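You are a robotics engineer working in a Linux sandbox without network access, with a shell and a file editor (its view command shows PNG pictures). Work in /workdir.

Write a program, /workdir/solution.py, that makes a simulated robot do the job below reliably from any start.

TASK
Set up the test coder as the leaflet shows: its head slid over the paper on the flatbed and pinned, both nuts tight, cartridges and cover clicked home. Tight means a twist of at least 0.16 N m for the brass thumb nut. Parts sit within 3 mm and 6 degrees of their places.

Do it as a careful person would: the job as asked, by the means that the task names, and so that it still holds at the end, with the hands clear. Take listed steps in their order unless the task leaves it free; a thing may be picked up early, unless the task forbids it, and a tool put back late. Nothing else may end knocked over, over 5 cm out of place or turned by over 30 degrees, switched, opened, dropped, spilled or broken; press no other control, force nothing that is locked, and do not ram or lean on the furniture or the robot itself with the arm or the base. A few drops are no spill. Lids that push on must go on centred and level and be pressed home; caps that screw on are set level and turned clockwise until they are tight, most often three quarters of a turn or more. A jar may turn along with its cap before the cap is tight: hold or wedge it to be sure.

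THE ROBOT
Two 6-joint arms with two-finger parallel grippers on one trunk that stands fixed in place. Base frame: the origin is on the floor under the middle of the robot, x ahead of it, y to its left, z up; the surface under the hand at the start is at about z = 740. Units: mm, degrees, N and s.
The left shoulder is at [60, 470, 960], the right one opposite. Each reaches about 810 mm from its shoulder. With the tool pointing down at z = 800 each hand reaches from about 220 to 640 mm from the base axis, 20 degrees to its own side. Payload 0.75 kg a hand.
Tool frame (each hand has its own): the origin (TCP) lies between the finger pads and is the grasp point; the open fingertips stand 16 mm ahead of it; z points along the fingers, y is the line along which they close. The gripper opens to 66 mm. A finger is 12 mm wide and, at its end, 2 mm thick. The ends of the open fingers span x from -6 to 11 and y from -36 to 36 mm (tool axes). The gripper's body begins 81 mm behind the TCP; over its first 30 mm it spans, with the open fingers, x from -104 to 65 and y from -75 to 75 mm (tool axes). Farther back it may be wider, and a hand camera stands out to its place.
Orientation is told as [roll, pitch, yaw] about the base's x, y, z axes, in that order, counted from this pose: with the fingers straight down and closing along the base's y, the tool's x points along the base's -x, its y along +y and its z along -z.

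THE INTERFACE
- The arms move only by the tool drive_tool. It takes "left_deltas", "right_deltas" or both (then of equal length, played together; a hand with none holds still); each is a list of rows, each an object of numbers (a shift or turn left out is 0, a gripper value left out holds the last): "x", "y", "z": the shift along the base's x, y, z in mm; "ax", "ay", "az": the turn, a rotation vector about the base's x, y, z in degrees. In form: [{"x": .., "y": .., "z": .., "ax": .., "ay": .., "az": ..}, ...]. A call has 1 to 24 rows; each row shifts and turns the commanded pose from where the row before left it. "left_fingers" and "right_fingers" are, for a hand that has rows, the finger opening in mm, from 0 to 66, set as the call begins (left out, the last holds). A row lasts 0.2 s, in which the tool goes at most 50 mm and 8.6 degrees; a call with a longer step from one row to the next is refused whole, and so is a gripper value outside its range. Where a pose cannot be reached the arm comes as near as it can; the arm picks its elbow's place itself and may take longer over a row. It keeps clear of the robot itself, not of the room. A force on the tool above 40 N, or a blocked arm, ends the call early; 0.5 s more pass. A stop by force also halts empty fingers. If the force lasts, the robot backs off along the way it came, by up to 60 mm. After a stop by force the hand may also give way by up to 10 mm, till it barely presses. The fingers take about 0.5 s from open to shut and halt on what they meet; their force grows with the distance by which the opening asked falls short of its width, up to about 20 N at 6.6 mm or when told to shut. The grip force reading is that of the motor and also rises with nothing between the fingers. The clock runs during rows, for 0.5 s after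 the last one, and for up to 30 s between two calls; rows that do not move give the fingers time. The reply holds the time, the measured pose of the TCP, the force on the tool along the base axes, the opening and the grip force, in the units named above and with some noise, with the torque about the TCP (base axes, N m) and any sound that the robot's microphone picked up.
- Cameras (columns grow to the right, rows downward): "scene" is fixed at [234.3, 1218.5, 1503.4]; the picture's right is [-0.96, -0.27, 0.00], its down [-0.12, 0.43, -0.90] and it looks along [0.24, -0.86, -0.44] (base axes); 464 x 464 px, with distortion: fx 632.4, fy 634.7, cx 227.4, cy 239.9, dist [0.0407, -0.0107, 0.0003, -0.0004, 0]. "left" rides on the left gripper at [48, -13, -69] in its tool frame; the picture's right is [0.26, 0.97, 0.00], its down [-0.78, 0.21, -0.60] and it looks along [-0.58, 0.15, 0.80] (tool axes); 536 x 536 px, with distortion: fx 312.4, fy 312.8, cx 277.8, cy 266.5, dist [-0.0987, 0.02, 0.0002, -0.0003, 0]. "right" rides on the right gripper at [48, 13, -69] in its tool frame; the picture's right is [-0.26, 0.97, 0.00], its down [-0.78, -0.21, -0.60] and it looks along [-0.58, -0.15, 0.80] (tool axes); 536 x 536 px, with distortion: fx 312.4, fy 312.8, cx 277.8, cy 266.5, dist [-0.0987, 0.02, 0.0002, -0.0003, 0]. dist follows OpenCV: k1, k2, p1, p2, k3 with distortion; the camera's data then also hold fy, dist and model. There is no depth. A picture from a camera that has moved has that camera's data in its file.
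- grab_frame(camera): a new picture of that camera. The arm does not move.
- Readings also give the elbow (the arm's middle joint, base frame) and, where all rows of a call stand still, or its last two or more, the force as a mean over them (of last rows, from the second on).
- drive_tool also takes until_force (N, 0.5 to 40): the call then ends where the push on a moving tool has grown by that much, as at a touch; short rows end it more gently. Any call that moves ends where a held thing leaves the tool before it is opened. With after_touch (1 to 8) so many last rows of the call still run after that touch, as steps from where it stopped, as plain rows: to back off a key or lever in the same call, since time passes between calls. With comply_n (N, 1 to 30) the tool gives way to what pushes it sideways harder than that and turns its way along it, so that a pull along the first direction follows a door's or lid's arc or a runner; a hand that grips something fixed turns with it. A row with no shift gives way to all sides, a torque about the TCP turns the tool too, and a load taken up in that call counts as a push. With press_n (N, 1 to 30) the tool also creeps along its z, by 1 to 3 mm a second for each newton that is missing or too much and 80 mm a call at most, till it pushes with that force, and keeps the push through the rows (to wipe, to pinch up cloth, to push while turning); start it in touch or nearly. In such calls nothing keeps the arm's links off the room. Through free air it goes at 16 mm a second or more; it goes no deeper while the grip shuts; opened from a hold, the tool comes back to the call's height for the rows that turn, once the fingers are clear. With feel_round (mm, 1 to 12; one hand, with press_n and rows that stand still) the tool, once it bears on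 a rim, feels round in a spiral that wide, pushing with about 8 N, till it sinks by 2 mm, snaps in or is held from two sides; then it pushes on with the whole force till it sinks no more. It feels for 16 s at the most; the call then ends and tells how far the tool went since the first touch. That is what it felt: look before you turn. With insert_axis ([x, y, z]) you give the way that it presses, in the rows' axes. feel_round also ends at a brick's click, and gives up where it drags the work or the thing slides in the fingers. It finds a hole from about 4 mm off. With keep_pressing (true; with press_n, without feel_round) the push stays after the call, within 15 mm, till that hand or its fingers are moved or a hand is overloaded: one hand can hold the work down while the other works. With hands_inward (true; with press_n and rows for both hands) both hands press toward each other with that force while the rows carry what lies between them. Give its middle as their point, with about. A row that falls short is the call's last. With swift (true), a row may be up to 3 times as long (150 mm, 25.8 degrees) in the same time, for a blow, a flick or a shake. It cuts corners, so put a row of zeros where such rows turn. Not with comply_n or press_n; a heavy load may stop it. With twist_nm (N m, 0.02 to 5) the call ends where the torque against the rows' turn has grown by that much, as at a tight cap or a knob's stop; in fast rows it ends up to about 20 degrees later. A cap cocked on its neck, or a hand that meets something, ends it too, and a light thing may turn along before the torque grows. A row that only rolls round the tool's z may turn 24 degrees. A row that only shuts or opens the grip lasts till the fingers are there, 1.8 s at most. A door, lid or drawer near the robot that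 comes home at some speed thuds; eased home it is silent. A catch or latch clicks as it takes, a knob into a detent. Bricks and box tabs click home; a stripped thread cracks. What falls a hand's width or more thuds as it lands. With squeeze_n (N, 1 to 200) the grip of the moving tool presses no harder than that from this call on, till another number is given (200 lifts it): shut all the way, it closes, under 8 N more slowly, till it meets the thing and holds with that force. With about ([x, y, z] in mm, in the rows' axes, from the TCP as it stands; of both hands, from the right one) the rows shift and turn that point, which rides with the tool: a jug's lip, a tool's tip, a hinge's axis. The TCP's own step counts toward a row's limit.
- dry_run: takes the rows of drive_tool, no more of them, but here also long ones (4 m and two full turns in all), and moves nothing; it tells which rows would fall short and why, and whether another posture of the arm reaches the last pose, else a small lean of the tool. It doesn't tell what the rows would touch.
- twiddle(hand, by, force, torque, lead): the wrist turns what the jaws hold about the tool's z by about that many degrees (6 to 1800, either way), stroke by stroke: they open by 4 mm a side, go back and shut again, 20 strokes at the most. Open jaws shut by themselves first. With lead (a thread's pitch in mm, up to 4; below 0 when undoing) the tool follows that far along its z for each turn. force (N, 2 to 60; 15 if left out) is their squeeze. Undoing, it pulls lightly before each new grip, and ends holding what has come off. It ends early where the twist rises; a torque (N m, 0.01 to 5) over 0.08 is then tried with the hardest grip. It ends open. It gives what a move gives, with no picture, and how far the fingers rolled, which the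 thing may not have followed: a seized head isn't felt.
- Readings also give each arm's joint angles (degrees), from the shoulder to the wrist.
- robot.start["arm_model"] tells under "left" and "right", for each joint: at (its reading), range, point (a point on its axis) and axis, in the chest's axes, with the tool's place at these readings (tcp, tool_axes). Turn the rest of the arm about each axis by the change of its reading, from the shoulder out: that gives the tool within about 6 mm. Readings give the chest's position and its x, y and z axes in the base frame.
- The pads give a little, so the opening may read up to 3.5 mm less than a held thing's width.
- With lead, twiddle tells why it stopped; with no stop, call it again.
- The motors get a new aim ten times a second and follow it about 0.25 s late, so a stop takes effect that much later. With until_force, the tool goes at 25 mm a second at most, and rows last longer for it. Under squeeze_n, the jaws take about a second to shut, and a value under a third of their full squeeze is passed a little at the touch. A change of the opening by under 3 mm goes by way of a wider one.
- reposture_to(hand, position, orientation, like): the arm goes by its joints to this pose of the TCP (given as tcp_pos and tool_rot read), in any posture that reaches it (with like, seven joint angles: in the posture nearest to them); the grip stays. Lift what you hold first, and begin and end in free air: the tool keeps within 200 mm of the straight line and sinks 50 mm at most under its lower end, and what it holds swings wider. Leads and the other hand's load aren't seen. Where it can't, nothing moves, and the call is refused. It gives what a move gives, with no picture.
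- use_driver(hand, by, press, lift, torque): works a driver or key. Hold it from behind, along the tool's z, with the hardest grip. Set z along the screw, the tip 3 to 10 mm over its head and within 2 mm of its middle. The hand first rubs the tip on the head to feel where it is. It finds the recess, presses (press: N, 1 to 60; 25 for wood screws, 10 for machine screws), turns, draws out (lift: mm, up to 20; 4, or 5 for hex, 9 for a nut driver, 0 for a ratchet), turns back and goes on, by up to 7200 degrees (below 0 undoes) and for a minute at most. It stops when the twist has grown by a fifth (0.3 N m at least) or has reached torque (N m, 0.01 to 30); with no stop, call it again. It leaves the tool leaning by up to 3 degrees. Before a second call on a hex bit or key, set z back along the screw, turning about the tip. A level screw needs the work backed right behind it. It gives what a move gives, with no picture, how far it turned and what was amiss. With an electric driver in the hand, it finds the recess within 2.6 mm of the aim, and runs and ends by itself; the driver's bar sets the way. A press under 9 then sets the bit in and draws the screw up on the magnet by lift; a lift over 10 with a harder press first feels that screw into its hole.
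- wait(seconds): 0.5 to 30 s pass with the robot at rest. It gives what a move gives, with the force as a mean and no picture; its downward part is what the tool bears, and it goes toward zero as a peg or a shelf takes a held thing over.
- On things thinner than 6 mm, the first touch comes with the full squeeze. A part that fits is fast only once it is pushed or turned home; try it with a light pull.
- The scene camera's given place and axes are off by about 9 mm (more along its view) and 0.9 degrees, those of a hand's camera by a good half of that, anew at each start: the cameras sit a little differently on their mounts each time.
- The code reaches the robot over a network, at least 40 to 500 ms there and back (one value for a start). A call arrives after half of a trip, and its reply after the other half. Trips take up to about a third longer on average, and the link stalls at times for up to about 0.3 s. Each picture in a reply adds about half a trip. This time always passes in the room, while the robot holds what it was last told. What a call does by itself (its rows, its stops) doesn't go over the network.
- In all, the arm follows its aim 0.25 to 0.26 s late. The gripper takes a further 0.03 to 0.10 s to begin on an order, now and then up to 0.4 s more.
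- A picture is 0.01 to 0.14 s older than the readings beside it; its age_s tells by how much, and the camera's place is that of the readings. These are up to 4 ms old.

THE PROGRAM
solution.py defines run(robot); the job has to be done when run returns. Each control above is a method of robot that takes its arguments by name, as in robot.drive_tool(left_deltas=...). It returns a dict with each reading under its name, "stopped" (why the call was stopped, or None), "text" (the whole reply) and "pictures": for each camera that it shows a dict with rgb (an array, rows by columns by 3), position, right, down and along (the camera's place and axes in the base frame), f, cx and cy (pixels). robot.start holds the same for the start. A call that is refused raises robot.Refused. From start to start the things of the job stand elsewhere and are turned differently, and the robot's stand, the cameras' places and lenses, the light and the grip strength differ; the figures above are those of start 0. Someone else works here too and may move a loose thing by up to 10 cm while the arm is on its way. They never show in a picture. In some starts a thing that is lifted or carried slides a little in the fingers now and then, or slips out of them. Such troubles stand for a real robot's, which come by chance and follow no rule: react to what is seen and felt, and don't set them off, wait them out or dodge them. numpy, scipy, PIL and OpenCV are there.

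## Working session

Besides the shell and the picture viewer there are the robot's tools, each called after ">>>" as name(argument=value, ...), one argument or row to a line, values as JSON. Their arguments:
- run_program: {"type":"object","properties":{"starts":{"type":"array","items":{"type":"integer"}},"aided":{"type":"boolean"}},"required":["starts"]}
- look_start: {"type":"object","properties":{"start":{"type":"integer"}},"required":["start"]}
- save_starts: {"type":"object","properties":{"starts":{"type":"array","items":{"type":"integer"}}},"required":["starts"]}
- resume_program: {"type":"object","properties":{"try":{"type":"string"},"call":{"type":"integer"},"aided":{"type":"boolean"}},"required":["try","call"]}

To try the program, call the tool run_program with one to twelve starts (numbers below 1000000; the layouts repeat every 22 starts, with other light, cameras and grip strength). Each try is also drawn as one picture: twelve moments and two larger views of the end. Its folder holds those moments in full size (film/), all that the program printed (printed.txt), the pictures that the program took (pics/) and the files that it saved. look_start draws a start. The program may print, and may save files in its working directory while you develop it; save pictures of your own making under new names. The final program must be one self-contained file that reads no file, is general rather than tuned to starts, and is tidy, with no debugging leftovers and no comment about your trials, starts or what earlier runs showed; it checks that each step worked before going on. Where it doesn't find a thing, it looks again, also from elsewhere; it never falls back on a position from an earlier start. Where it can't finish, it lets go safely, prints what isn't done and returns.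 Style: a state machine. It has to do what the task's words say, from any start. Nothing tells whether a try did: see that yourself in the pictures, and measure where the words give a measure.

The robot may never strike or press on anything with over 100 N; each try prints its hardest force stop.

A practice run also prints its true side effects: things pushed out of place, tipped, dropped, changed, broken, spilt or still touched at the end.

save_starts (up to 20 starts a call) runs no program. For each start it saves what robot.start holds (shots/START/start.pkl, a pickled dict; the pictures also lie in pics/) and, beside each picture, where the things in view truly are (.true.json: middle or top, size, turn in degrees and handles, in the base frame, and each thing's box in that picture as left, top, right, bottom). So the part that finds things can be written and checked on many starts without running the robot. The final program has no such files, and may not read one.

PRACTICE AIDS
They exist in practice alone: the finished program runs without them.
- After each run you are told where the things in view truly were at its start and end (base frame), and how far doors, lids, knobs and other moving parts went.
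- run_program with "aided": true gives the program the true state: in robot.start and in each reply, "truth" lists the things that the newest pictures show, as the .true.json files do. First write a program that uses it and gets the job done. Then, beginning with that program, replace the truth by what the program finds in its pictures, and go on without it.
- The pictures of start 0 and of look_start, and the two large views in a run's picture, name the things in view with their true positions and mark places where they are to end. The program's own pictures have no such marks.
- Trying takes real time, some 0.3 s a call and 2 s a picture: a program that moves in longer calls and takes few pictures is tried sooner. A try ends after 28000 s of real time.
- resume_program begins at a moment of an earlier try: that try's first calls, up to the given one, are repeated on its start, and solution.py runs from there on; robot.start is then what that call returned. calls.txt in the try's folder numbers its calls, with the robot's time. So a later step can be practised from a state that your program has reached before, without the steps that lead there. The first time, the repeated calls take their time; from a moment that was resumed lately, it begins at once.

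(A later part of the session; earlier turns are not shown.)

```bash
cd /workdir; mkdir -p view; cat tools/t_target.py; python3 tools/t_target.py 046_start2094:297 046_start2094:357 046_start2028:426; cat src/p7_parts.py
```

```text
# overlays of the fitted target in the close looks: run:call ...
import sys; sys.path.insert(0,'/workdir/dev')
from data import *
K={k.name:k for k in STOCK}; ims=[]
for a in sys.argv[1:]:
    run,c=a.split(':'); log,notes,vs=load(run); v=[v for v in vs if v['call']==int(c)][0]; w=mkview(log,v); k=K[v['target'][0]]; T=v['target'][1]
    im=crop(w,apply(T,k.middle),k.radius+8,330,k.shape.at(T)); cv2.putText(im,a[-12:],(3,14),0,.5,(255,255,0)); ims.append(im)
sheet(ims,4,'/workdir/view/a.png')
from p6_sight import *  # local
# ---------------------------------------------------------------------------------------------
# The loose parts. A part's frame has its origin under its middle and z up, as it ends.
# ---------------------------------------------------------------------------------------------

KEYS = {"green": (-0.65, 0.75, -0.1), "yellow": (0.45, 0.35, -0.8), "orange": (0.75, -0.05, -0.7),
        "red": (0.8, -0.4, -0.4), "blue": (-0.6, -0.2, 0.8), "dark": (0, 0, 0)}


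class Grasp:
    """A tool pose in a part's frame, with the part's width between the fingers."""

    def __init__(self, T, width, cost=0.0, is_rough=False):
        self.pose, self.width, self.cost, self.is_rough = T, width, cost, is_rough


def grasps_round(point, axis, width, cost=0.0, pinch=PINCH):
    """The grasps that pinch at the point along the axis, from every side."""
    grasps = []
    for lean, y in itertools.product(np.arange(-180, 180, 7.5), (axis, -axis)):
        z = turn(lean * axis) @ (EY if axis is EZ else -EZ)
        R = np.c_[np.cross(y, z), y, z]
        grasps.append(Grasp(pose(point - R @ pinch, R), width, cost))
    return grasps


class Kind:
    """What is known of a sort of part.

    `grips` lists places to pinch it: the point, the closing axis, the width there and a cost;
    a place that costs more than 3 only serves for a rough grasp.
    `twins` are the turns about its axis that leave it the same, `stances` the ways it can rest,
    and `double` is a turn after which it looks much the same, save for white `lettering` at some points.
    """

    def __init__(self, name, colour, shape, grips, twins, stances, double=None, lettering=None):
        self.name, self.colour, self.shape, self.double, self.lettering = name, colour, shape, double, lettering
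        self.grips = [(*grip, 0.0)[:4] for grip in grips]
        self.grasps = [grasp for grip in self.grips if grip[3] <= 3 for grasp in grasps_round(*grip)]
        self.twins = np.array(twins)
        self.is_round = len(twins) > 2
        self.level_grip = 0.14 if self.is_round else 0.7
        self.points = np.vstack(shape.corners)
        self.middle = (self.points.min(0) + self.points.max(0)) / 2
        self.height = self.points[:, 2].max()
        self.radius = np.linalg.norm(self.points - self.middle, axis=1).max()
        self.insides = [c.mean(0) + 0.7 * ((c[:, None] + c).reshape(-1, 3)[::1 + len(c) // 4] / 2 - c.mean(0))
                        for c in shape.corners[:2]]
        self.skin = shape.edges[::max(1, len(shape.edges) // 60), Shape.PLACE]
        self.stances = [self.resting(turn(stance)) for stance in stances]

    def resting(self, R):
        middle = R @ self.middle
        return pose((-middle[0], -middle[1], -(self.points @ R.T)[:, 2].min()), R)


ROUND = [spin(a) for a in range(0, 360, 15)]
EITHER_WAY = [spin(0), spin(180)]


def guide_kind():
    s = Shape(2.0).box(-27.9, 27.9, -10.9, 10.9, 0, 16, key=KEYS["green"])
    s.hole(-16, 0, 3.4, 16).hole(16, 0, 3.4, 16)
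    grips = [((0, 0, 9.5), EY, 22), ((0, 0, 12.5), EY, 22, 1.5), ((0, 0, 9.5), EX, 56, 1.5), ((0, 0, 8), EZ, 16, 1)]
    grips += [((x, 0, 11), EY, 22, 2.5) for x in (-18, 18)]
    return Kind("paper guide", "green", s, grips, EITHER_WAY, [(0, 0, 0), (90, 0, 0)])


def nut_kind():
    s = Shape(1.5).cylinder(0, 0, 13, 6, 17.3).cylinder(0, 0, 8, 0, 6, weight=0.3, crease=0.25, foot=2, head=0)
    s.hole(0, 0, 3.1, 17.3).hole(0, 0, 3.9, 0, frame=spin(180, EX))
    grips = [((0, 0, z), EY, 26, cost, PINCH * EZ) for z, cost in ((12, 0), (14, 1.5), (9, 2), (7, 3))]
    boss_up = pose((0, 0, 23.3)) @ spin(180, EX)
    return Kind("thumb nut", "yellow", s, grips, ROUND, [(0, 0, 0), (180, 0, 0), (90, 0, 0)], boss_up)


def roller_kind():
    axle = shifted(ALONG_Y, (0, 0, 11))
    s = Shape(2.0).cylinder(0, 0, 11, -49, 49, frame=axle)
    s.cylinder(0, 0, 4, 49, 60.5, frame=axle, foot=0).cylinder(0, 0, 4, -60.5, -49, frame=axle, head=0)
    return Kind("roller", "dark", s, [((0, 0, 10), EX, 22), ((0, 47, 10), EX, 22, 3)], EITHER_WAY, [(0, 0, 0)])


def pin_kind():
    s = Shape(1.5).cylinder(0, 0, 9.9, 28, 48, key=KEYS["orange"], head=0.6).cylinder(0, 0, 4, 5, 28, foot=0.5, head=0)
    s.cylinder(0, 0, 2.3, 0, 5, weight=0.5, head=0).cylinder(0, 0, 8, 48, 50, key=KEYS["orange"], weight=0.6, foot=0)
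    grips = [((0, 0, 38.5), EY, 20), ((0, 0, 44), EY, 20, 2), ((0, 0, 16), EY, 8, 3.1), ((0, 0, 9), EY, 8, 4)]
    end_for_end = pose((0, 0, 77)) @ spin(180, EX)
    return Kind("lock pin", "orange", s, grips, ROUND, [(0, 90, 0), (180, 0, 0)], end_for_end)


def eye_kind():
    s = Shape(1.5).cylinder(0, 0, 11.9, 24, 47, key=KEYS["yellow"]).cylinder(0, 0, 9, 0, 24, head=0, foot=0.3)
    s.cylinder(0, 0, 5, 47, 49, weight=0.5, foot=0.5)
    grips = [((0, 0, 36), EY, 24), ((0, 0, 41), EY, 24, 1)]
    end_for_end = pose((0, 0, 71)) @ spin(180, EX)
    return Kind("photo eye", "yellow", s, grips, ROUND, [(0, 0, 0), (0, 90, 0), (180, 0, 0)], end_for_end)


def cartridge_kind(name, colour):
    s = Shape(2.0).box(-19.8, 19.8, -9.9, 9.9, 0, 60, key=KEYS[colour])
    for side in EITHER_WAY:
        s.patch(rectangle(-16.2, 16.2, 16.7, 44.9), 9.9, BRIGHT, frame=side @ ALONG_Y)
    grips = [((0, 0, z), axis, width, cost) for z, cost in ((46, 0), (54, 1.5)) for axis, width in ((EX, 40), (EY, 20))]
    grips += [((side * x, 0, z), EY, 20, cost) for side in (1, -1) for x, z, cost in ((12, 53, 3), (17, 56, 6))]
    return Kind(name + " cartridge", colour, s, grips, EITHER_WAY, [(0, 0, 0), (90, 0, 0), (0, 90, 0)],
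                pose((0, 0, 60)) @ spin(180, EY), grid(np.arange(-12, 13, 2), (-10, 10), (48.5, 50, 51.5)))


def cover_kind():
    profile = [(-24.4, 0), (24.4, 0), (24.4, 50.2), (-5.7, 50.2), (-24.4, 33.5)]
    s = Shape(2.0).prism(profile, -38.4, 38.4, frame=ALONG_Y)
    s.patch(rectangle(-34.4, 34.4, 21.5, 27.2), 24.4, BRIGHT, 1.5, frame=FACING_ROBOT)
    grips = [((0, 0, 22), EX, 49), ((0, 0, 28), EX, 49, 0.7)] + [((0, y, 27), EX, 49, 3) for y in (-24, 24)]
    return Kind("cover", "dark", s, grips, [spin(0)],
                [(0, 0, 0), (0, 90, 0), (0, -90, 0), (90, 0, 0), (-90, 0, 0), (180, 0, 0)], spin(180))


GUIDE, NUT, ROLLER, PIN, EYE, COVER = guide_kind(), nut_kind(), roller_kind(), pin_kind(), eye_kind(), cover_kind()
BLACK, BLUE, RED = cartridge_kind("black", "dark"), cartridge_kind("blue", "blue"), cartridge_kind("red", "red")
STOCK = {GUIDE: 2, NUT: 2, ROLLER: 1, PIN: 1, BLACK: 1, BLUE: 1, RED: 1, COVER: 1, EYE: 1}


class Part:
    """A part that has been found. While a hand holds it, `pose` is in that hand's tool frame."""

    def __init__(self, kind, T):
        self.kind, self.pose = kind, T
        self.holder = None
        self.seat = None
        self.is_lodged = False
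        self.needs_turning = kind is NUT

    @property
    def shape(self):
        return self.kind.shape.at(self.pose)

    @property
    def middle(self):
        return apply(self.pose, self.kind.middle)


class Seat:
    """Where a part of some kind is to end, and how far above that it first meets the coder."""

    def __init__(self, kind, place, lead, side=""):
        self.kind, self.pose, self.lead = kind, pose(place), lead
        self.name = side + kind.name
        self.is_on_head = place[0] > 0
        self.clicks = kind in (BLACK, BLUE, RED, COVER)


SIDES = ((STUD_Y, "left "), (-STUD_Y, "right "))
SEATS = (*(Seat(GUIDE, ((STUD_X + DOWEL_X) / 2, y, BED), STUD_TOP - BED, side) for y, side in SIDES),
         *(Seat(NUT, (STUD_X, y, BED + 16), STUD_TOP - BED - 16, side) for y, side in SIDES),
         Seat(ROLLER, (FORK_X, 0, BED), FORK_END_TOP - BED - 7),
         Seat(PIN, (RAIL_X, 0, CARRIAGE_TOP - 28), 28),
         *(Seat(kind, (HOLDER_X, y, BAY_FLOOR), HOLDER_TOP - BAY_FLOOR)
           for kind, y in ((BLACK, BAY_PITCH), (BLUE, 0), (RED, -BAY_PITCH))),
         Seat(COVER, (HOLDER_X, 0, HOLDER_TOP), BAY_FLOOR + 60 - HOLDER_TOP),
         Seat(EYE, (HOLDER_X, RING_Y, RING_TOP - 22), 22))
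ROLLER_IN_RACK = pose((61.5, RACK_Y, 9))
```

```bash
cd /workdir; cat src/p2_vision.py; sed -n 60,142p src/p10_hand.py
```

```text
from p1_geometry import *  # local
# ---------------------------------------------------------------------------------------------
# Pictures, and fitting shapes to the edges in them.
# ---------------------------------------------------------------------------------------------


class View:
    """One picture of a hand camera. `pose` is the best estimate of where it was taken from."""

    def __init__(self, picture):
        self.rgb = np.ascontiguousarray(picture["rgb"][:, :, :3])
        self.size = np.array(self.rgb.shape[1::-1])
        self.focal = np.array([picture["f"], picture.get("fy", picture["f"])], float)
        self.centre = np.array([picture["cx"], picture["cy"]], float)
        self.dist = np.array(picture.get("dist", np.zeros(5)), float)
        axes = np.array([picture["right"], picture["down"], picture["along"]], float).T
        self.told = pose(picture["position"], Rotation.from_matrix(axes).as_matrix())
        self.pose = self.told
        self.tones = cv2.GaussianBlur(self.rgb.astype(np.float32), (0, 0), 0.7) + 25
        self.glare = cv2.erode(np.minimum(1, np.maximum(0, self.tones.min(2) - 255) / 15), np.ones((3, 3)))
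        self.blind = np.zeros(self.rgb.shape[:2], bool)

    @property
    def eye(self):
        return self.pose[:3, 3]

    def seen_from(self, T):
        """The same picture, taken to be seen from another pose."""
        view = copy.copy(self)
        view.pose = T
        return view

    def project(self, X):
        """Pixels of the points X; those far outside the field of view come to lie off the picture."""
        Y = (np.asarray(X, float) - self.eye) @ self.pose[:3, :3]
        depth = np.maximum(Y[..., 2], 1e-3)
        x, y = Y[..., 0] / depth, Y[..., 1] / depth
        r2 = np.minimum(x * x + y * y, 3.0)
        k1, k2, p1, p2, k3 = self.dist
        radial = 1 + r2 * (k1 + r2 * (k2 + r2 * k3))
        u = x * radial + 2 * p1 * x * y + p2 * (r2 + 2 * x * x)
        v = y * radial + p1 * (r2 + 2 * y * y) + 2 * p2 * x * y
        return np.clip(np.stack([u, v], -1) * self.focal + self.centre, -5000, 5000)

    def rays(self, pixels):
        K = np.array([[self.focal[0], 0, self.centre[0]], [0, self.focal[1], self.centre[1]], [0, 0, 1]])
        flat = cv2.undistortPoints(np.asarray(pixels, float).reshape(-1, 1, 2), K, self.dist)[:, 0]
        return unit(np.c_[flat, np.ones(len(flat))]) @ self.pose[:3, :3].T

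    def on_level(self, pixels, z):
        """Where the rays through these pixels meet the level z."""
        rays = self.rays(pixels)
        return self.eye + rays * ((z - self.eye[2]) / np.minimum(rays[:, 2], -1e-3))[:, None]

    def shows(self, pixels, border=3):
        inside = ((pixels > border) & (pixels < self.size - 1 - border)).all(-1)
        cell = np.clip(pixels + 0.5, 0, self.size - 1).astype(int)
        return inside & ~self.blind[cell[..., 1], cell[..., 0]]

    def outline_mask(self, shape):
        """The pixels that the shape covers."""
        mask = np.zeros(self.rgb.shape[:2], np.uint8)
        for corners in shape.corners:
            points = (corners[:, None] + corners).reshape(-1, 3) / 2
            points = points[(points - self.eye) @ self.pose[:3, 2] > 2]
            if len(points) > 2:
                hull = cv2.convexHull(np.round(self.project(points) * 8).astype(np.int32))
                cv2.fillConvexPoly(mask, hull, 1, shift=3)
        return mask.astype(bool)

    def sample(self, image, pixels):
        pixels = pixels.astype(np.float32)
        return cv2.remap(image, pixels[..., 0], pixels[..., 1], cv2.INTER_LINEAR,
                         borderMode=cv2.BORDER_REPLICATE)


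class Trace:
    """The edge points of a placed shape that a view should show."""

    def __init__(self, view, shape, others=()):
        edges = shape.edges
        to_eye = unit(view.eye - edges[:, Shape.PLACE])
        facing_a = (edges[:, Shape.FACE_A] * to_eye).sum(1)
        facing_b = (edges[:, Shape.FACE_B] * to_eye).sum(1)
        outline = (facing_a > 0) != (facing_b > 0)
        weight = np.where(outline, edges[:, Shape.OUTLINE], edges[:, Shape.CREASE])
        weight = weight * (outline | (np.minimum(facing_a, facing_b) > 0.1))
        pixels = view.project(edges[:, Shape.PLACE])
        index = np.flatnonzero((weight > 0) & view.shows(pixels))
        index = index[~hidden(view.eye, edges[index, Shape.PLACE], shape.solids + list(others))]
        edges, pixels = edges[index], pixels[index]
        places = edges[:, Shape.PLACE]
        along = view.project(places + 0.1 * edges[:, Shape.TANGENT]) - pixels
        across = unit(along)[:, ::-1] * (1, -1)
        outward = ((view.project(places + 0.1 * edges[:, Shape.OUT]) - pixels) * across).sum(1)
        is_patch = (edges[:, Shape.FACE_A] * edges[:, Shape.FACE_B]).sum(1) > 0.999
        self.view, self.index, self.places, self.pixels = view, index, places, pixels
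        self.across = across * np.where(outward < 0, -1, 1)[:, None]
        self.outline = outline[index]
        self.key = edges[:, Shape.KEY] * (self.outline | is_patch)[:, None]
        self.weight = weight[index] * np.minimum(1, np.linalg.norm(along, axis=1) * 10 * shape.step / 3)
        self.weight *= 1 - 0.8 * view.glare[pixels[:, 1].astype(int), pixels[:, 0].astype(int)]

    def contrast(self, reach):
        """Strength of the edge that each point stands for, at whole pixels across it."""
        offsets = np.arange(-reach - 1, reach + 2)
        line = self.pixels[:, None] + offsets[:, None] * self.across[:, None]
        side = self.across[:, None, ::-1] * (1.2, -1.2)
        tones = sum(self.view.sample(self.view.tones, line + k * side) for k in (-1, 0, 1)) / 3
        tones = np.log(tones) if reach > 5 else tones / tones.mean(1, keepdims=True)
        fall = (tones[:, :-2] - tones[:, 2:]) / 2
        keyed = np.maximum((fall * self.key[:, None]).sum(2), 0)
        strength = np.where(self.key.any(1)[:, None], keyed, np.linalg.norm(fall, axis=2))
        return strength * self.view.shows(line[:, 1:-1], 1)

    def search(self, reach, least=0.02):
        """For each point the offset of the likeliest edge within reach, and the trust in it."""
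        strength = self.contrast(reach + 1)
        left, mid, right = strength[:, :-2], strength[:, 1:-1], strength[:, 2:]
        peak = (mid >= left) & (mid > right) & (mid > least)
        offsets = np.arange(-reach, reach + 1)
        merit = peak * np.sqrt(np.minimum(mid, 0.3)) * np.exp(-0.5 * (offsets / (0.7 * reach)) ** 2)
        best = merit.argmax(1)
        rows = np.arange(len(best))
        a, b, c = left[rows, best], mid[rows, best], right[rows, best]
        fine = np.clip(0.5 * (a - c) / np.minimum(a - 2 * b + c, -1e-9), -0.5, 0.5)
        return offsets[best] + fine, peak[rows, best] * np.minimum(1, b / (3 * least))

    def slopes(self, frame):
        """How each point moves across its edge when the shape shifts or turns in this frame."""
        moves = np.stack([self.view.project(self.places + 0.05 * axis) - self.pixels
                          for axis in frame[:3, :3].T], 1) / 0.05
        by_shift = (moves * self.across[:, None]).sum(2)
        return np.c_[by_shift, np.cross(apply(inverse(frame), self.places), by_shift) * RAD]


class Fit:
    """A fitted pose, its covariance, the share of expected edges found and how many were expected."""

    def __init__(self, T, covariance, share, expected):
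        self.pose, self.covariance, self.share, self.expected = T, covariance, share, expected
        self.evidence = expected * (share - 0.4)


def likeliest(fits):
    return max(fits, key=lambda fit: fit.evidence)


def fit_shape(views, shape, guess, spread, reaches=(8, 5, 3, 2), frame=None, others=(), prior=None):
    """Moves the shape from the guess until its edges lie on those in the views.

    `spread` tells how far it may shift and turn, along the axes and about the origin of `frame`,
    from the pose `prior` (the guess, unless given). A list of shapes gives one for each view.
    """
    shapes = shape if isinstance(shape, list) else [shape] * len(views)
    prior = guess if prior is None else prior
    frame = prior if frame is None else frame
    stiffness = np.diag(1 / np.square(np.asarray(spread, float)))
    offset = to_vector(inverse(frame) @ guess @ inverse(prior) @ frame)
    T, normal, share, expected = guess, stiffness, 0.0, 0.0
    for reach in reaches:
        traces = [Trace(view, each.at(T), others) for view, each in zip(views, shapes)]
        traces = [t for t in traces if len(t.index)]
        if not traces:
            return Fit(T, np.linalg.inv(stiffness), 0.0, 0.0)
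        found = [t.search(reach) for t in traces]
        gaps, trust = (np.concatenate(column) for column in zip(*found))
        weight = np.concatenate([t.weight for t in traces])
        J = np.vstack([t.slopes(pose(apply(frame, offset[:3]), frame[:3, :3])) for t in traces])
        step = np.zeros(6)
        for width in np.geomspace(reach, max(0.6, reach / 4), 5):
            w = weight * trust / (1 + ((gaps - J @ step) / width) ** 2) ** 2 / (1.5 + reach / 4) ** 2
            normal = J.T @ (J * w[:, None]) + stiffness
            step = np.linalg.solve(normal, J.T @ (w * gaps) - stiffness @ offset)
        offset = to_vector(displaced(from_vector(offset), step))
        T = frame @ from_vector(offset) @ inverse(frame) @ prior
        expected = weight.sum()
        share = (weight * trust * np.exp(-0.5 * ((gaps - J @ step) / 1.2) ** 2)).sum() / max(expected, 1e-6)
    return Fit(T, np.linalg.inv(normal), share, expected)


def best_moves(trace, frame, moves, count, reach=40, blur=2.0):
    """Of many small moves of a shape (rows of shift and turn), those that meet the most edges."""
    keep = np.flatnonzero(trace.weight > 0.2)[::max(1, len(trace.index) // 400)]
    strength = np.minimum(trace.contrast(reach)[keep] / 0.08, 1).astype(np.float32)
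    strength = cv2.GaussianBlur(strength, (int(4 * blur) | 1, 1), blur)
    strength = np.pad(strength - strength.mean(1, keepdims=True), ((0, 0), (1, 1)))
    cells = np.rint(moves.astype(np.float32) @ trace.slopes(frame)[keep].T.astype(np.float32))
    cells = np.clip(cells + reach + 1, 0, 2 * reach + 2).astype(np.int32)
    merit = strength[np.arange(len(keep)), cells] @ trace.weight[keep]
    chosen = []
    for k in np.argsort(-merit)[:400]:
        if all(np.abs(cells[k] - cells[j]).mean() > 2 * blur for j in chosen):
            chosen.append(k)
            if len(chosen) == count:
                break
    return moves[chosen], merit[chosen]


def grid(*axes):
    return np.array(list(itertools.product(*axes)), float)
        view.pose = inverse(fit.pose) @ view.told
        level = spin(turn_of(inverse(fit.pose))[2])
        self.calibration.place(shifted(level, (view.eye - apply(level, view.told[:3, 3])) * (1, 1, 0) - TABLE_HEIGHT * EZ))
        self.calibration.learn(self.q, view.pose, 4 * fit.covariance)
        return True

    def screens(self, but=None):
        """The solids, other than the coder, that may hide something from this hand's camera."""
        return self.scene.solids(but) + ([] if self.part is None else self.part.shape.at(self.tool).solids)

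    def orient(self, view, free=True, with_head=True):
        """Corrects the view's pose, and the hand's, by the coder's edges in it."""
        coder = self.scene.coder() if with_head else self.scene.frame
        others = self.screens() + ([] if with_head else self.scene.placed_head().solids)
        fit = fit_coder(view, coder, np.eye(4), others, search=not self.is_calibrated)
        if fit.share < 0.5 and fit.expected > 100 and self.is_calibrated:
            fit = fit_coder(view, coder, np.eye(4), others, search=True)
        view.share, view.expected = fit.share, fit.expected  # dev
        if fit.share < 0.5 or fit.share * fit.expected < 40:
            say('   orient failed %.2f %.0f' % (fit.share, fit.expected))  # dev
            return False
        measured, doubt = inverse(fit.pose) @ view.pose, 4 * fit.covariance
        before = self.tool  # dev
        if free:
            self.calibration.learn(self.q, measured, doubt)
        tool = self.calibration.tool(self.q)
        predicted, noise = tool @ self.calibration.mount, Calibration.READING_NOISE * (1 if free else 25)
        view.pose = displaced(predicted, noise @ np.linalg.solve(noise + doubt, difference(measured, predicted)))
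        self.trim = difference(view.pose @ inverse(self.calibration.mount), tool)
        say('   orient %.2f %.0f' % (fit.share, fit.expected), difference(self.tool, before))  # dev
        return True

    def fit_held(self, view):
        """Corrects where the held part lies, if it has moved. It can slide between the pads, or pivot."""
        part, pinch, views = self.part, pose(PINCH), [view.seen_from(self.calibration.mount)]
        slip = to_vector(inverse(pinch) @ part.pose @ self.grip.pose @ pinch) * (1, 0, 1, 0, 1, 0)

        def fitted(x, z, pivot, spread):
            guess = pinch @ from_vector(slip + (x, 0, z, 0, pivot, 0)) @ inverse(self.grip.pose @ pinch)
            return fit_shape(views, part.kind.shape, guess, spread, (8, 5, 3, 2), pinch)

        best = fitted(0, 0, 0, SLIDING)
        view.held_fit = best.pose  # dev
        has_moved = self.held_share > 0 and (np.linalg.norm(apply(best.pose, part.kind.middle) - part.middle) > 1.2
                                             or best.share < self.held_share - 0.15)
        if has_moved or best.share < 0.45:
            slid = likeliest(fitted(x, z, 0, SLIDING) for x in (-4, 0, 4) for z in (-4, 0, 4, 8))
            best = slid if slid.evidence > best.evidence + 0.05 * best.expected + 1 else best
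            pivoted = likeliest(fitted(0, z, pivot, PIVOTING) for pivot in (0, 7, -7, 15, -15, 28, -28) for z in (0, 5))
            if (pivoted.evidence > best.evidence + 0.1 * best.expected + 1
                    and np.linalg.norm(difference(pivoted.pose, best.pose)[3:]) > 3.5):
                best = pivoted
        elif self.held_share > 0:
            return
        view.held_fit = best.pose  # dev
        say('   held', 'MOVED' * bool(has_moved), '%.2f %.0f' % (best.share, best.expected), to_vector(inverse(pinch) @ view.held_fit @ self.grip.pose @ pinch), 'foot', view.held_fit[:3, 3] - part.pose[:3, 3])  # dev
        if best.share > 0.45:
            part.pose, self.held_share = best.pose, best.share

    def fit_held_askew(self, view):
        """Finds how far a roughly taken part has turned toward lying flat on the pads."""
        part, pinch, views = self.part, pose(PINCH), [view.seen_from(self.calibration.mount)]
        taken = inverse(self.grip.pose)
        axis = max((sign * taken[:3, :3] @ T[:3, :3] @ axis for T in part.kind.twins for _, axis, _, _ in part.kind.grips
                    for sign in (1, -1)), key=lambda each: each[1])
        guesses = [pinch @ spin(pivot, EY) @ pose(R=turn(share * turn_of(turn_onto(axis, EY)))) @ inverse(pinch) @ taken
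                   for share in (0.6, 0, 1) for pivot in (0, 9, -9)]
        best = likeliest(fit_shape(views, part.kind.shape, guess, ASKEW, (12, 8, 5, 3, 2), pinch)
                         for guess in guesses + [part.pose])
        part.pose = best.pose if best.share > 0.5 else guesses[0]
        view.held_fit = part.pose  # dev
        say('   askew %.2f %.0f' % (best.share, best.expected), to_vector(inverse(pinch) @ best.pose @ self.grip.pose @ pinch), 'flat would be', turn_of(turn_onto(axis, EY)))  # dev

    def look(self, free=True, with_head=True):
        view = self.snap()
        if self.part is not None and free:
            (self.fit_held_askew if self.grip.is_rough else self.fit_held)(view)
        if self.calibration.sightings:
            self.orient(view, free, with_head)
        else:
            self.find_coder(view)
        return view
```

View /workdir/view/a.png

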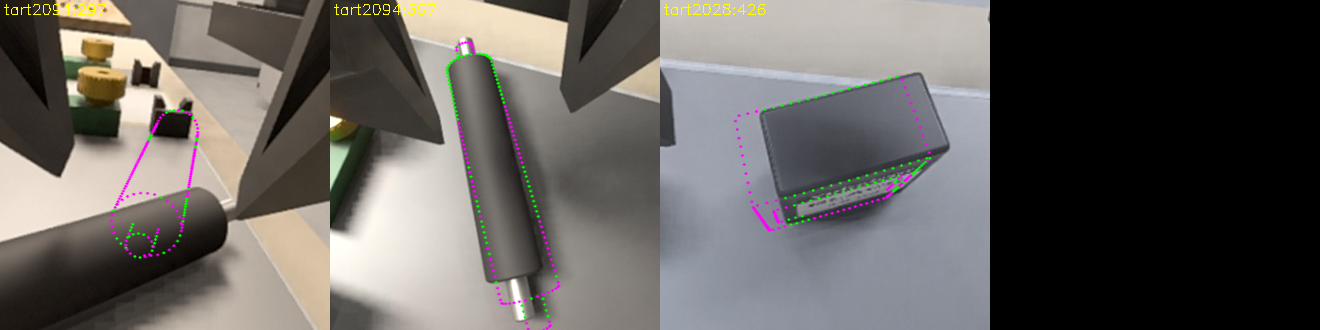

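```bash
cd /workdir; sed -n 1,251p src/p9_find.py
```

```text
from p8_plan import *  # local
# ---------------------------------------------------------------------------------------------
# Finding loose parts: colour tells where to look, and the edges tell what lies there.
# ---------------------------------------------------------------------------------------------

# For each colour, as seen against the table's: the hue, how far it may stray, the least strength.
HUES = {"green": (158, 32, 0.2), "red": (-5, 22, 0.3), "orange": (47, 18, 0.28), "yellow": (86, 24, 0.22),
        "blue": (243, 25, 0.36)}
CELL, CLIPPED = 5.0, 276.0
SURE_LIKENESS, FAIR_LIKENESS, FAINT_LIKENESS = 0.76, 0.62, 0.52  # the last for the pin, whose shank mirrors the table
RESTING, TUMBLED = (8, 8, 0.5, 0.4, 0.4, 15), (8, 8, 8, 12, 12, 12)


def ramp(x):
    return np.clip(x + 0.5, 0, 1)


def colour_match(view, pixels, colour):
    """How much the pixels look like this colour, from 0 to 1."""
    levels = view.sample(view.tones, pixels[None])[0]
    tones = np.log(levels) - view.table_tone
    a, b = tones[:, 0] - tones[:, 1], tones[:, 1] - tones[:, 2]
    if colour == "table in glare":
        is_clipped = (levels[:, :2] > CLIPPED) & (levels[:, 2:] < CLIPPED)
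        a, b = np.where(is_clipped.T, np.maximum((a, b), 0), (a, b))
    if colour == "dark":
        unlike_table = np.maximum(ramp((-0.05 - b) / 0.05), ramp((-0.6 - tones.mean(1)) / 0.2))
        return unlike_table * ramp((0.33 - np.hypot(a, b)) / 0.1)
    if colour == "black":
        return ramp((-0.5 - tones.mean(1)) / 0.6) * ramp((0.33 - np.hypot(a, b)) / 0.1)
    if colour in ("table", "table in glare"):
        return ramp((0.06 - np.hypot(a, b)) / 0.03) * ramp((tones.mean(1) + 0.5) / 0.1)
    hue, stray, least = HUES[colour]
    off = np.abs((np.arctan2(b, a) / RAD - hue + 180) % 360 - 180)
    return ramp((np.hypot(a, b) - least) / 0.12) * ramp((stray - off) / 8)


def seen_points(view, X, solids):
    """The indices and pixels of those points that the view shows."""
    pixels = view.project(X)
    index = np.flatnonzero(view.shows(pixels))
    index = index[~hidden(view.eye, X[index], solids)]
    return index, pixels[index]


def table_tone(views, X, solids):
    """The colour that the views mostly show at the points X."""
    pixels = [(view, seen_points(view, X, solids)[1]) for view in views]
    return np.log(np.median(np.vstack([view.sample(view.tones, p[None])[0] for view, p in pixels if len(p)]), 0))


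def colour_map(views, colour, solids, X):
    """How much of the colour the views show at the points X, and how well these are seen."""
    count, total = np.zeros(len(X)), np.zeros(len(X))
    for view in views:
        index, pixels = seen_points(view, X, solids)
        if len(index):
            weight = (300 / np.linalg.norm(X[index] - view.eye, axis=1)) ** 2
            count[index] += weight
            total[index] += weight * colour_match(view, pixels, colour)
    return total / np.maximum(count, 1e-6), count


def table_extent(views, scene, area):
    """The spans in x and y of the table's top, within the area."""
    xs, ys = (np.arange(low, high, CELL) for low, high in area)
    bare, _ = colour_map(views, "table in glare", scene.coder().solids + scene.solids(), grid(xs, ys, [1]))
    bare = cv2.morphologyEx((bare > 0.5).astype(np.uint8).reshape(len(xs), -1), cv2.MORPH_OPEN, np.ones((5, 5)))
    _, labels, stats, _ = cv2.connectedComponentsWithStats(bare)
    large = np.flatnonzero(stats[1:, cv2.CC_STAT_AREA] > 0.3 * stats[1:, cv2.CC_STAT_AREA].max(initial=1)) + 1
    rows, columns = np.nonzero(np.isin(labels, large))
    return np.array([np.percentile(xs[rows], (0.2, 99.8)), np.percentile(ys[columns], (0.2, 99.8))]) if len(rows) else area


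def colour_spots(views, colour, solids, area, heights, size):
    """The places in the area, at these heights over the ground, where most views show a spot of the colour."""
    xs, ys = (np.arange(low, high, CELL) for low, high in area)
    cells = grid(xs, ys, [0])
    on_coder = grow(((ground(cells) > 0) | on_rack(cells)).reshape(len(xs), -1), 1)
    found, spots = [], []
    for height in heights:
        X = cells + np.outer(ground(cells) + height, EZ)
        amount, count = (each.reshape(on_coder.shape) for each in colour_map(views, colour, solids, X))
        seen = 1.0 * (count > 0) * (~on_coder if colour == "dark" else 1)
        inner, outer = (cv2.GaussianBlur(amount ** 2 * seen, (0, 0), s) / (cv2.GaussianBlur(seen, (0, 0), s) + 0.1)
                        for s in (size / CELL, 3 * size / CELL))
        peaks = (inner - 0.7 * outer) * seen
        tops = np.flatnonzero((peaks == cv2.dilate(peaks, np.ones((7, 7)))) & (peaks > 0.03))
        found += [(peaks.flat[k], X[k]) for k in tops]
    for _, X in sorted(found, key=lambda spot: -spot[0]):
        if all(np.linalg.norm((X - other)[:2]) > 11 for other in spots):
            spots.append(X)
    return spots


def views_of(views, place, solids, most=4):
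    """The nearest views that show this place."""
    X = place + np.array([(0, 0, 0), (12, 0, 4), (-12, 0, 4), (0, 12, 4), (0, -12, 4)])
    merits = [len(seen_points(view, X, solids)[0]) ** 2 / np.linalg.norm(view.eye - place) for view in views]
    return [views[k] for k in np.argsort(merits)[::-1][:most] if merits[k] > 0]


def in_the_way(views, place, radius, solids):
    """Those of the solids that may hide something round the place from one of the views."""
    if not solids:
        return []
    X = np.vstack([np.linspace(place, view.eye, int(np.linalg.norm(place - view.eye) / 15) + 2) for view in views])
    planes, starts = stacked(solids)
    gaps = np.maximum.reduceat(planes[:, :3] @ X.T + planes[:, 3:], starts).min(1)
    return [solid for solid, gap in zip(solids, gaps) if gap < radius + 8]


def cover_of(views, points, colour, solids):
    """How much of these points has the colour, in each view that shows enough of them."""
    seen = [(view, seen_points(view, points, solids)[1]) for view in views]
    return [np.minimum(1, 1.3 * colour_match(view, pixels, colour)).mean()
            for view, pixels in seen if len(pixels) > 0.4 * len(points)]


def likeness(views, kind, fit, solids):
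    """How much the views look as if the fitted part were there, from 0 to 1."""
    coloured = max(cover_of(views, apply(fit.pose, kind.insides[0]), kind.colour, solids), default=0)
    bare = np.mean([np.mean(cover_of(views, apply(fit.pose, points), "table", solids) or 0) for points in kind.insides])
    return fit.share * min(1, 0.5 + coloured / 0.6) * (1 - 0.5 * bare) * fit.expected / (fit.expected + 3)


def fit_part(views, kind, T, solids, reaches=(6, 4, 3, 2), spread=RESTING):
    fit = fit_shape(views, kind.shape, T, spread, reaches, pose(apply(T, kind.middle)), solids)
    fit.likeness = likeness(views, kind, fit, solids)
    return fit


def skin_gaps(kind, T, solids):
    """How far points on a part's skin would lie from the solids and the table."""
    skin = apply(T, kind.skin)
    return np.minimum(clearance(skin, solids), skin[:, 2])


def right_way_round(views, kind, fit, solids):
    """The fit, or that of the part's double if the views bear that out better."""
    def merit(each):
        whites = []
        for view in views if kind.lettering is not None else ():
            _, pixels = seen_points(view, apply(each.pose, kind.lettering), solids + kind.shape.at(each.pose).solids)
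            whites += list(np.log(view.sample(view.tones, pixels[None])[0].min(1))) if len(pixels) else []
        buried = (skin_gaps(kind, each.pose, solids) < -3).sum()
        return each.evidence + 4 * each.pose[2, 2] - 3 * buried + 100 * np.mean(whites or 0)

    if kind.double is None or kind.lettering is not None and fit.pose[2, 2] > 0.9:
        return fit
    double, sight = fit.pose @ kind.double, apply(fit.pose, kind.middle) - views[0].eye
    drop = apply(fit.pose, kind.points)[:, 2].min() - apply(double, kind.points)[:, 2].min()
    return max(fit, fit_part(views, kind, shifted(double, sight * drop / min(sight[2], -1)), solids), key=merit)


def fit_seated(views, seat, place, solids):
    """The fit of a part that is in its seat or stuck on its way in, and how much too high it stands."""
    kind, frame = seat.kind, pose(apply(place, seat.kind.middle))
    fits = [fit_shape(views, kind.shape, raised(place, h), (0.7, 0.7, 3, 2, 2, 1), (5, 3, 2), raised(frame, h), solids)
            for h in np.arange(0, seat.lead + 4, 4)]
    fit = likeliest(fits)
    fit = fit if fit.evidence > fits[0].evidence + 0.1 * fits[0].expected else fits[0]
    return fit, (apply(fit.pose, kind.points) - apply(place, kind.points))[:, 2].max()


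def best_guesses(view, kind, poses, solids, count=1, blur=1.3):
    """The poses, each shifted sideways to where it meets the most edges in the view; best first."""
    scale = np.linalg.norm(poses[0][:3, 3] - view.eye) / view.focal[0]
    reach, guesses = 0.5 * kind.radius + 2, []
    moves = grid(*[np.arange(-reach, reach, 1.4 * blur * scale)] * 2, [0], [0], [0], [0])
    for T in poses:
        trace = Trace(view, kind.shape.at(T), solids)
        if (trace.weight > 0.2).sum() > 8:
            for move, merit in zip(*best_moves(trace, np.eye(4), moves, count, int(1.5 * reach / scale), blur)):
                guesses.append((merit / np.sqrt(trace.weight.sum()), shifted(T, move[:3])))
    return [T for _, T in sorted(guesses, key=lambda guess: -guess[0])]


def fit_at_spot(views, kind, stance, spot, solids):
    """The best fit of a part in this stance whose body lies about the spot."""
    view, body = views[0], apply(stance, kind.insides[0].mean(0))
    centre = view.on_level(view.project(spot), ground(spot) + body[2])[0] if len(views) == 1 else spot
    upright = abs(stance[2, 2]) > 0.9
    looks_alike_turned = kind in (GUIDE, NUT, ROLLER) or len(kind.twins) == 2 and upright
    span = 1 if kind.is_round and upright else 180 if looks_alike_turned else 360
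    poses = [on_table(*centre[:2], heading, ground(spot)) @ shifted(stance, -body * (1, 1, 0))
             for heading in range(0, span, 12)]
    guesses = best_guesses(view, kind, poses, solids, 1 if span > 1 else 3)
    unlike = [T for T in guesses if np.linalg.norm(difference(T, guesses[0])[3:]) > span / 3]
    fits = [fit_part(views, kind, T, solids) for T in guesses[:2 if unlike else 3] + unlike[:2]]
    return right_way_round(views, kind, max(fits, key=lambda fit: fit.likeness), solids) if fits else None


def recentred(views, kind, fit, spot, solids):
    """The fit, or a better one from where a middling fit has come to lie; a shadow draws the spot aside."""
    body = apply(fit.pose, kind.insides[0].mean(0))
    if not 0.42 < fit.likeness < 0.7 or np.linalg.norm((body - spot)[:2]) < 0.3 * kind.radius:
        return fit
    stance = max(kind.stances, key=lambda each: each[2, :3] @ fit.pose[2, :3])
    return max(filter(None, (fit, fit_at_spot(views, kind, stance, body, solids))), key=lambda each: each.likeness)


def fit_tumbled(views, kind, spot, solids):
    """The best fit of a part whose body lies about the spot, turned in any way."""
    turns = Rotation.random(300 if kind.is_round or kind is ROLLER else 1200, random_state=0).as_matrix()
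    poses = [pose(spot - R @ kind.insides[0].mean(0), R) for R in turns]
    guesses = best_guesses(views[0], kind, poses, solids, blur=2.5)
    fits = [fit_part(views, kind, T, solids, (12, 9, 6, 4), TUMBLED) for T in guesses[:30]]
    fits.sort(key=lambda fit: -fit.likeness)
    fits = [fit_part(views, kind, fit.pose, solids, spread=TUMBLED) for fit in fits[:6]]
    fits = [fit for fit in fits if fit.expected > 40 and -3 < np.percentile(skin_gaps(kind, fit.pose, solids), 5) < 4]
    return right_way_round(views, kind, max(fits, key=lambda fit: fit.likeness), solids) if fits else None


def find_parts(views, scene, area, witnesses=1):
    """Adds to the scene those of the missing parts that so many of the views show at rest within the area."""
    def missing(colour):
        return [kind for kind in STOCK
                if kind.colour == colour and sum(part.kind is kind for part in scene.parts) < STOCK[kind]]

    def is_taken(place):
        return clearance(place[None], scene.solids())[0] < 3

    def accept(fit, kind):
        is_free = not is_taken(apply(fit.pose, kind.middle)) and (skin_gaps(kind, fit.pose, coder) < -3).mean() < 0.15
        if is_free and kind in missing(kind.colour):
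            scene.parts.append(Part(kind, fit.pose))
            scene.parts[-1].fit = fit  # dev

    coder = scene.coder().solids
    for colour in filter(missing, KEYS):
        heights = (9, 34) if colour in ("yellow", "red", "blue") else (9,)
        spots = colour_spots(views, colour, coder + scene.solids(), area, heights, 8 if colour == "dark" else 6)
        doubtful = []
        for stances in (slice(0, 1), slice(1, None)):
            for spot in spots[:10 if stances.start == 0 else 4]:
                near = views_of(views, spot, coder + scene.solids()) if missing(colour) and not is_taken(spot) else []
                if len(near) >= witnesses:
                    solids = in_the_way(near, spot, 70, coder + scene.solids())
                    fits = [(fit_at_spot(near, kind, stance, spot, solids), kind)
                            for kind in missing(colour) for stance in kind.stances[stances]]
                    fit, kind = max(fits, key=lambda each: each[0].likeness if each[0] else 0, default=(None, None))
                    fit = fit and recentred(near, kind, fit, spot, solids)
                    if fit and fit.likeness > SURE_LIKENESS:
                        accept(fit, kind)
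                    elif fit and fit.likeness > (FAINT_LIKENESS if kind is PIN else FAIR_LIKENESS):
                        doubtful.append((fit, kind))
        for fit, kind in sorted(doubtful, key=lambda each: -each[0].likeness):
            accept(fit, kind)
```

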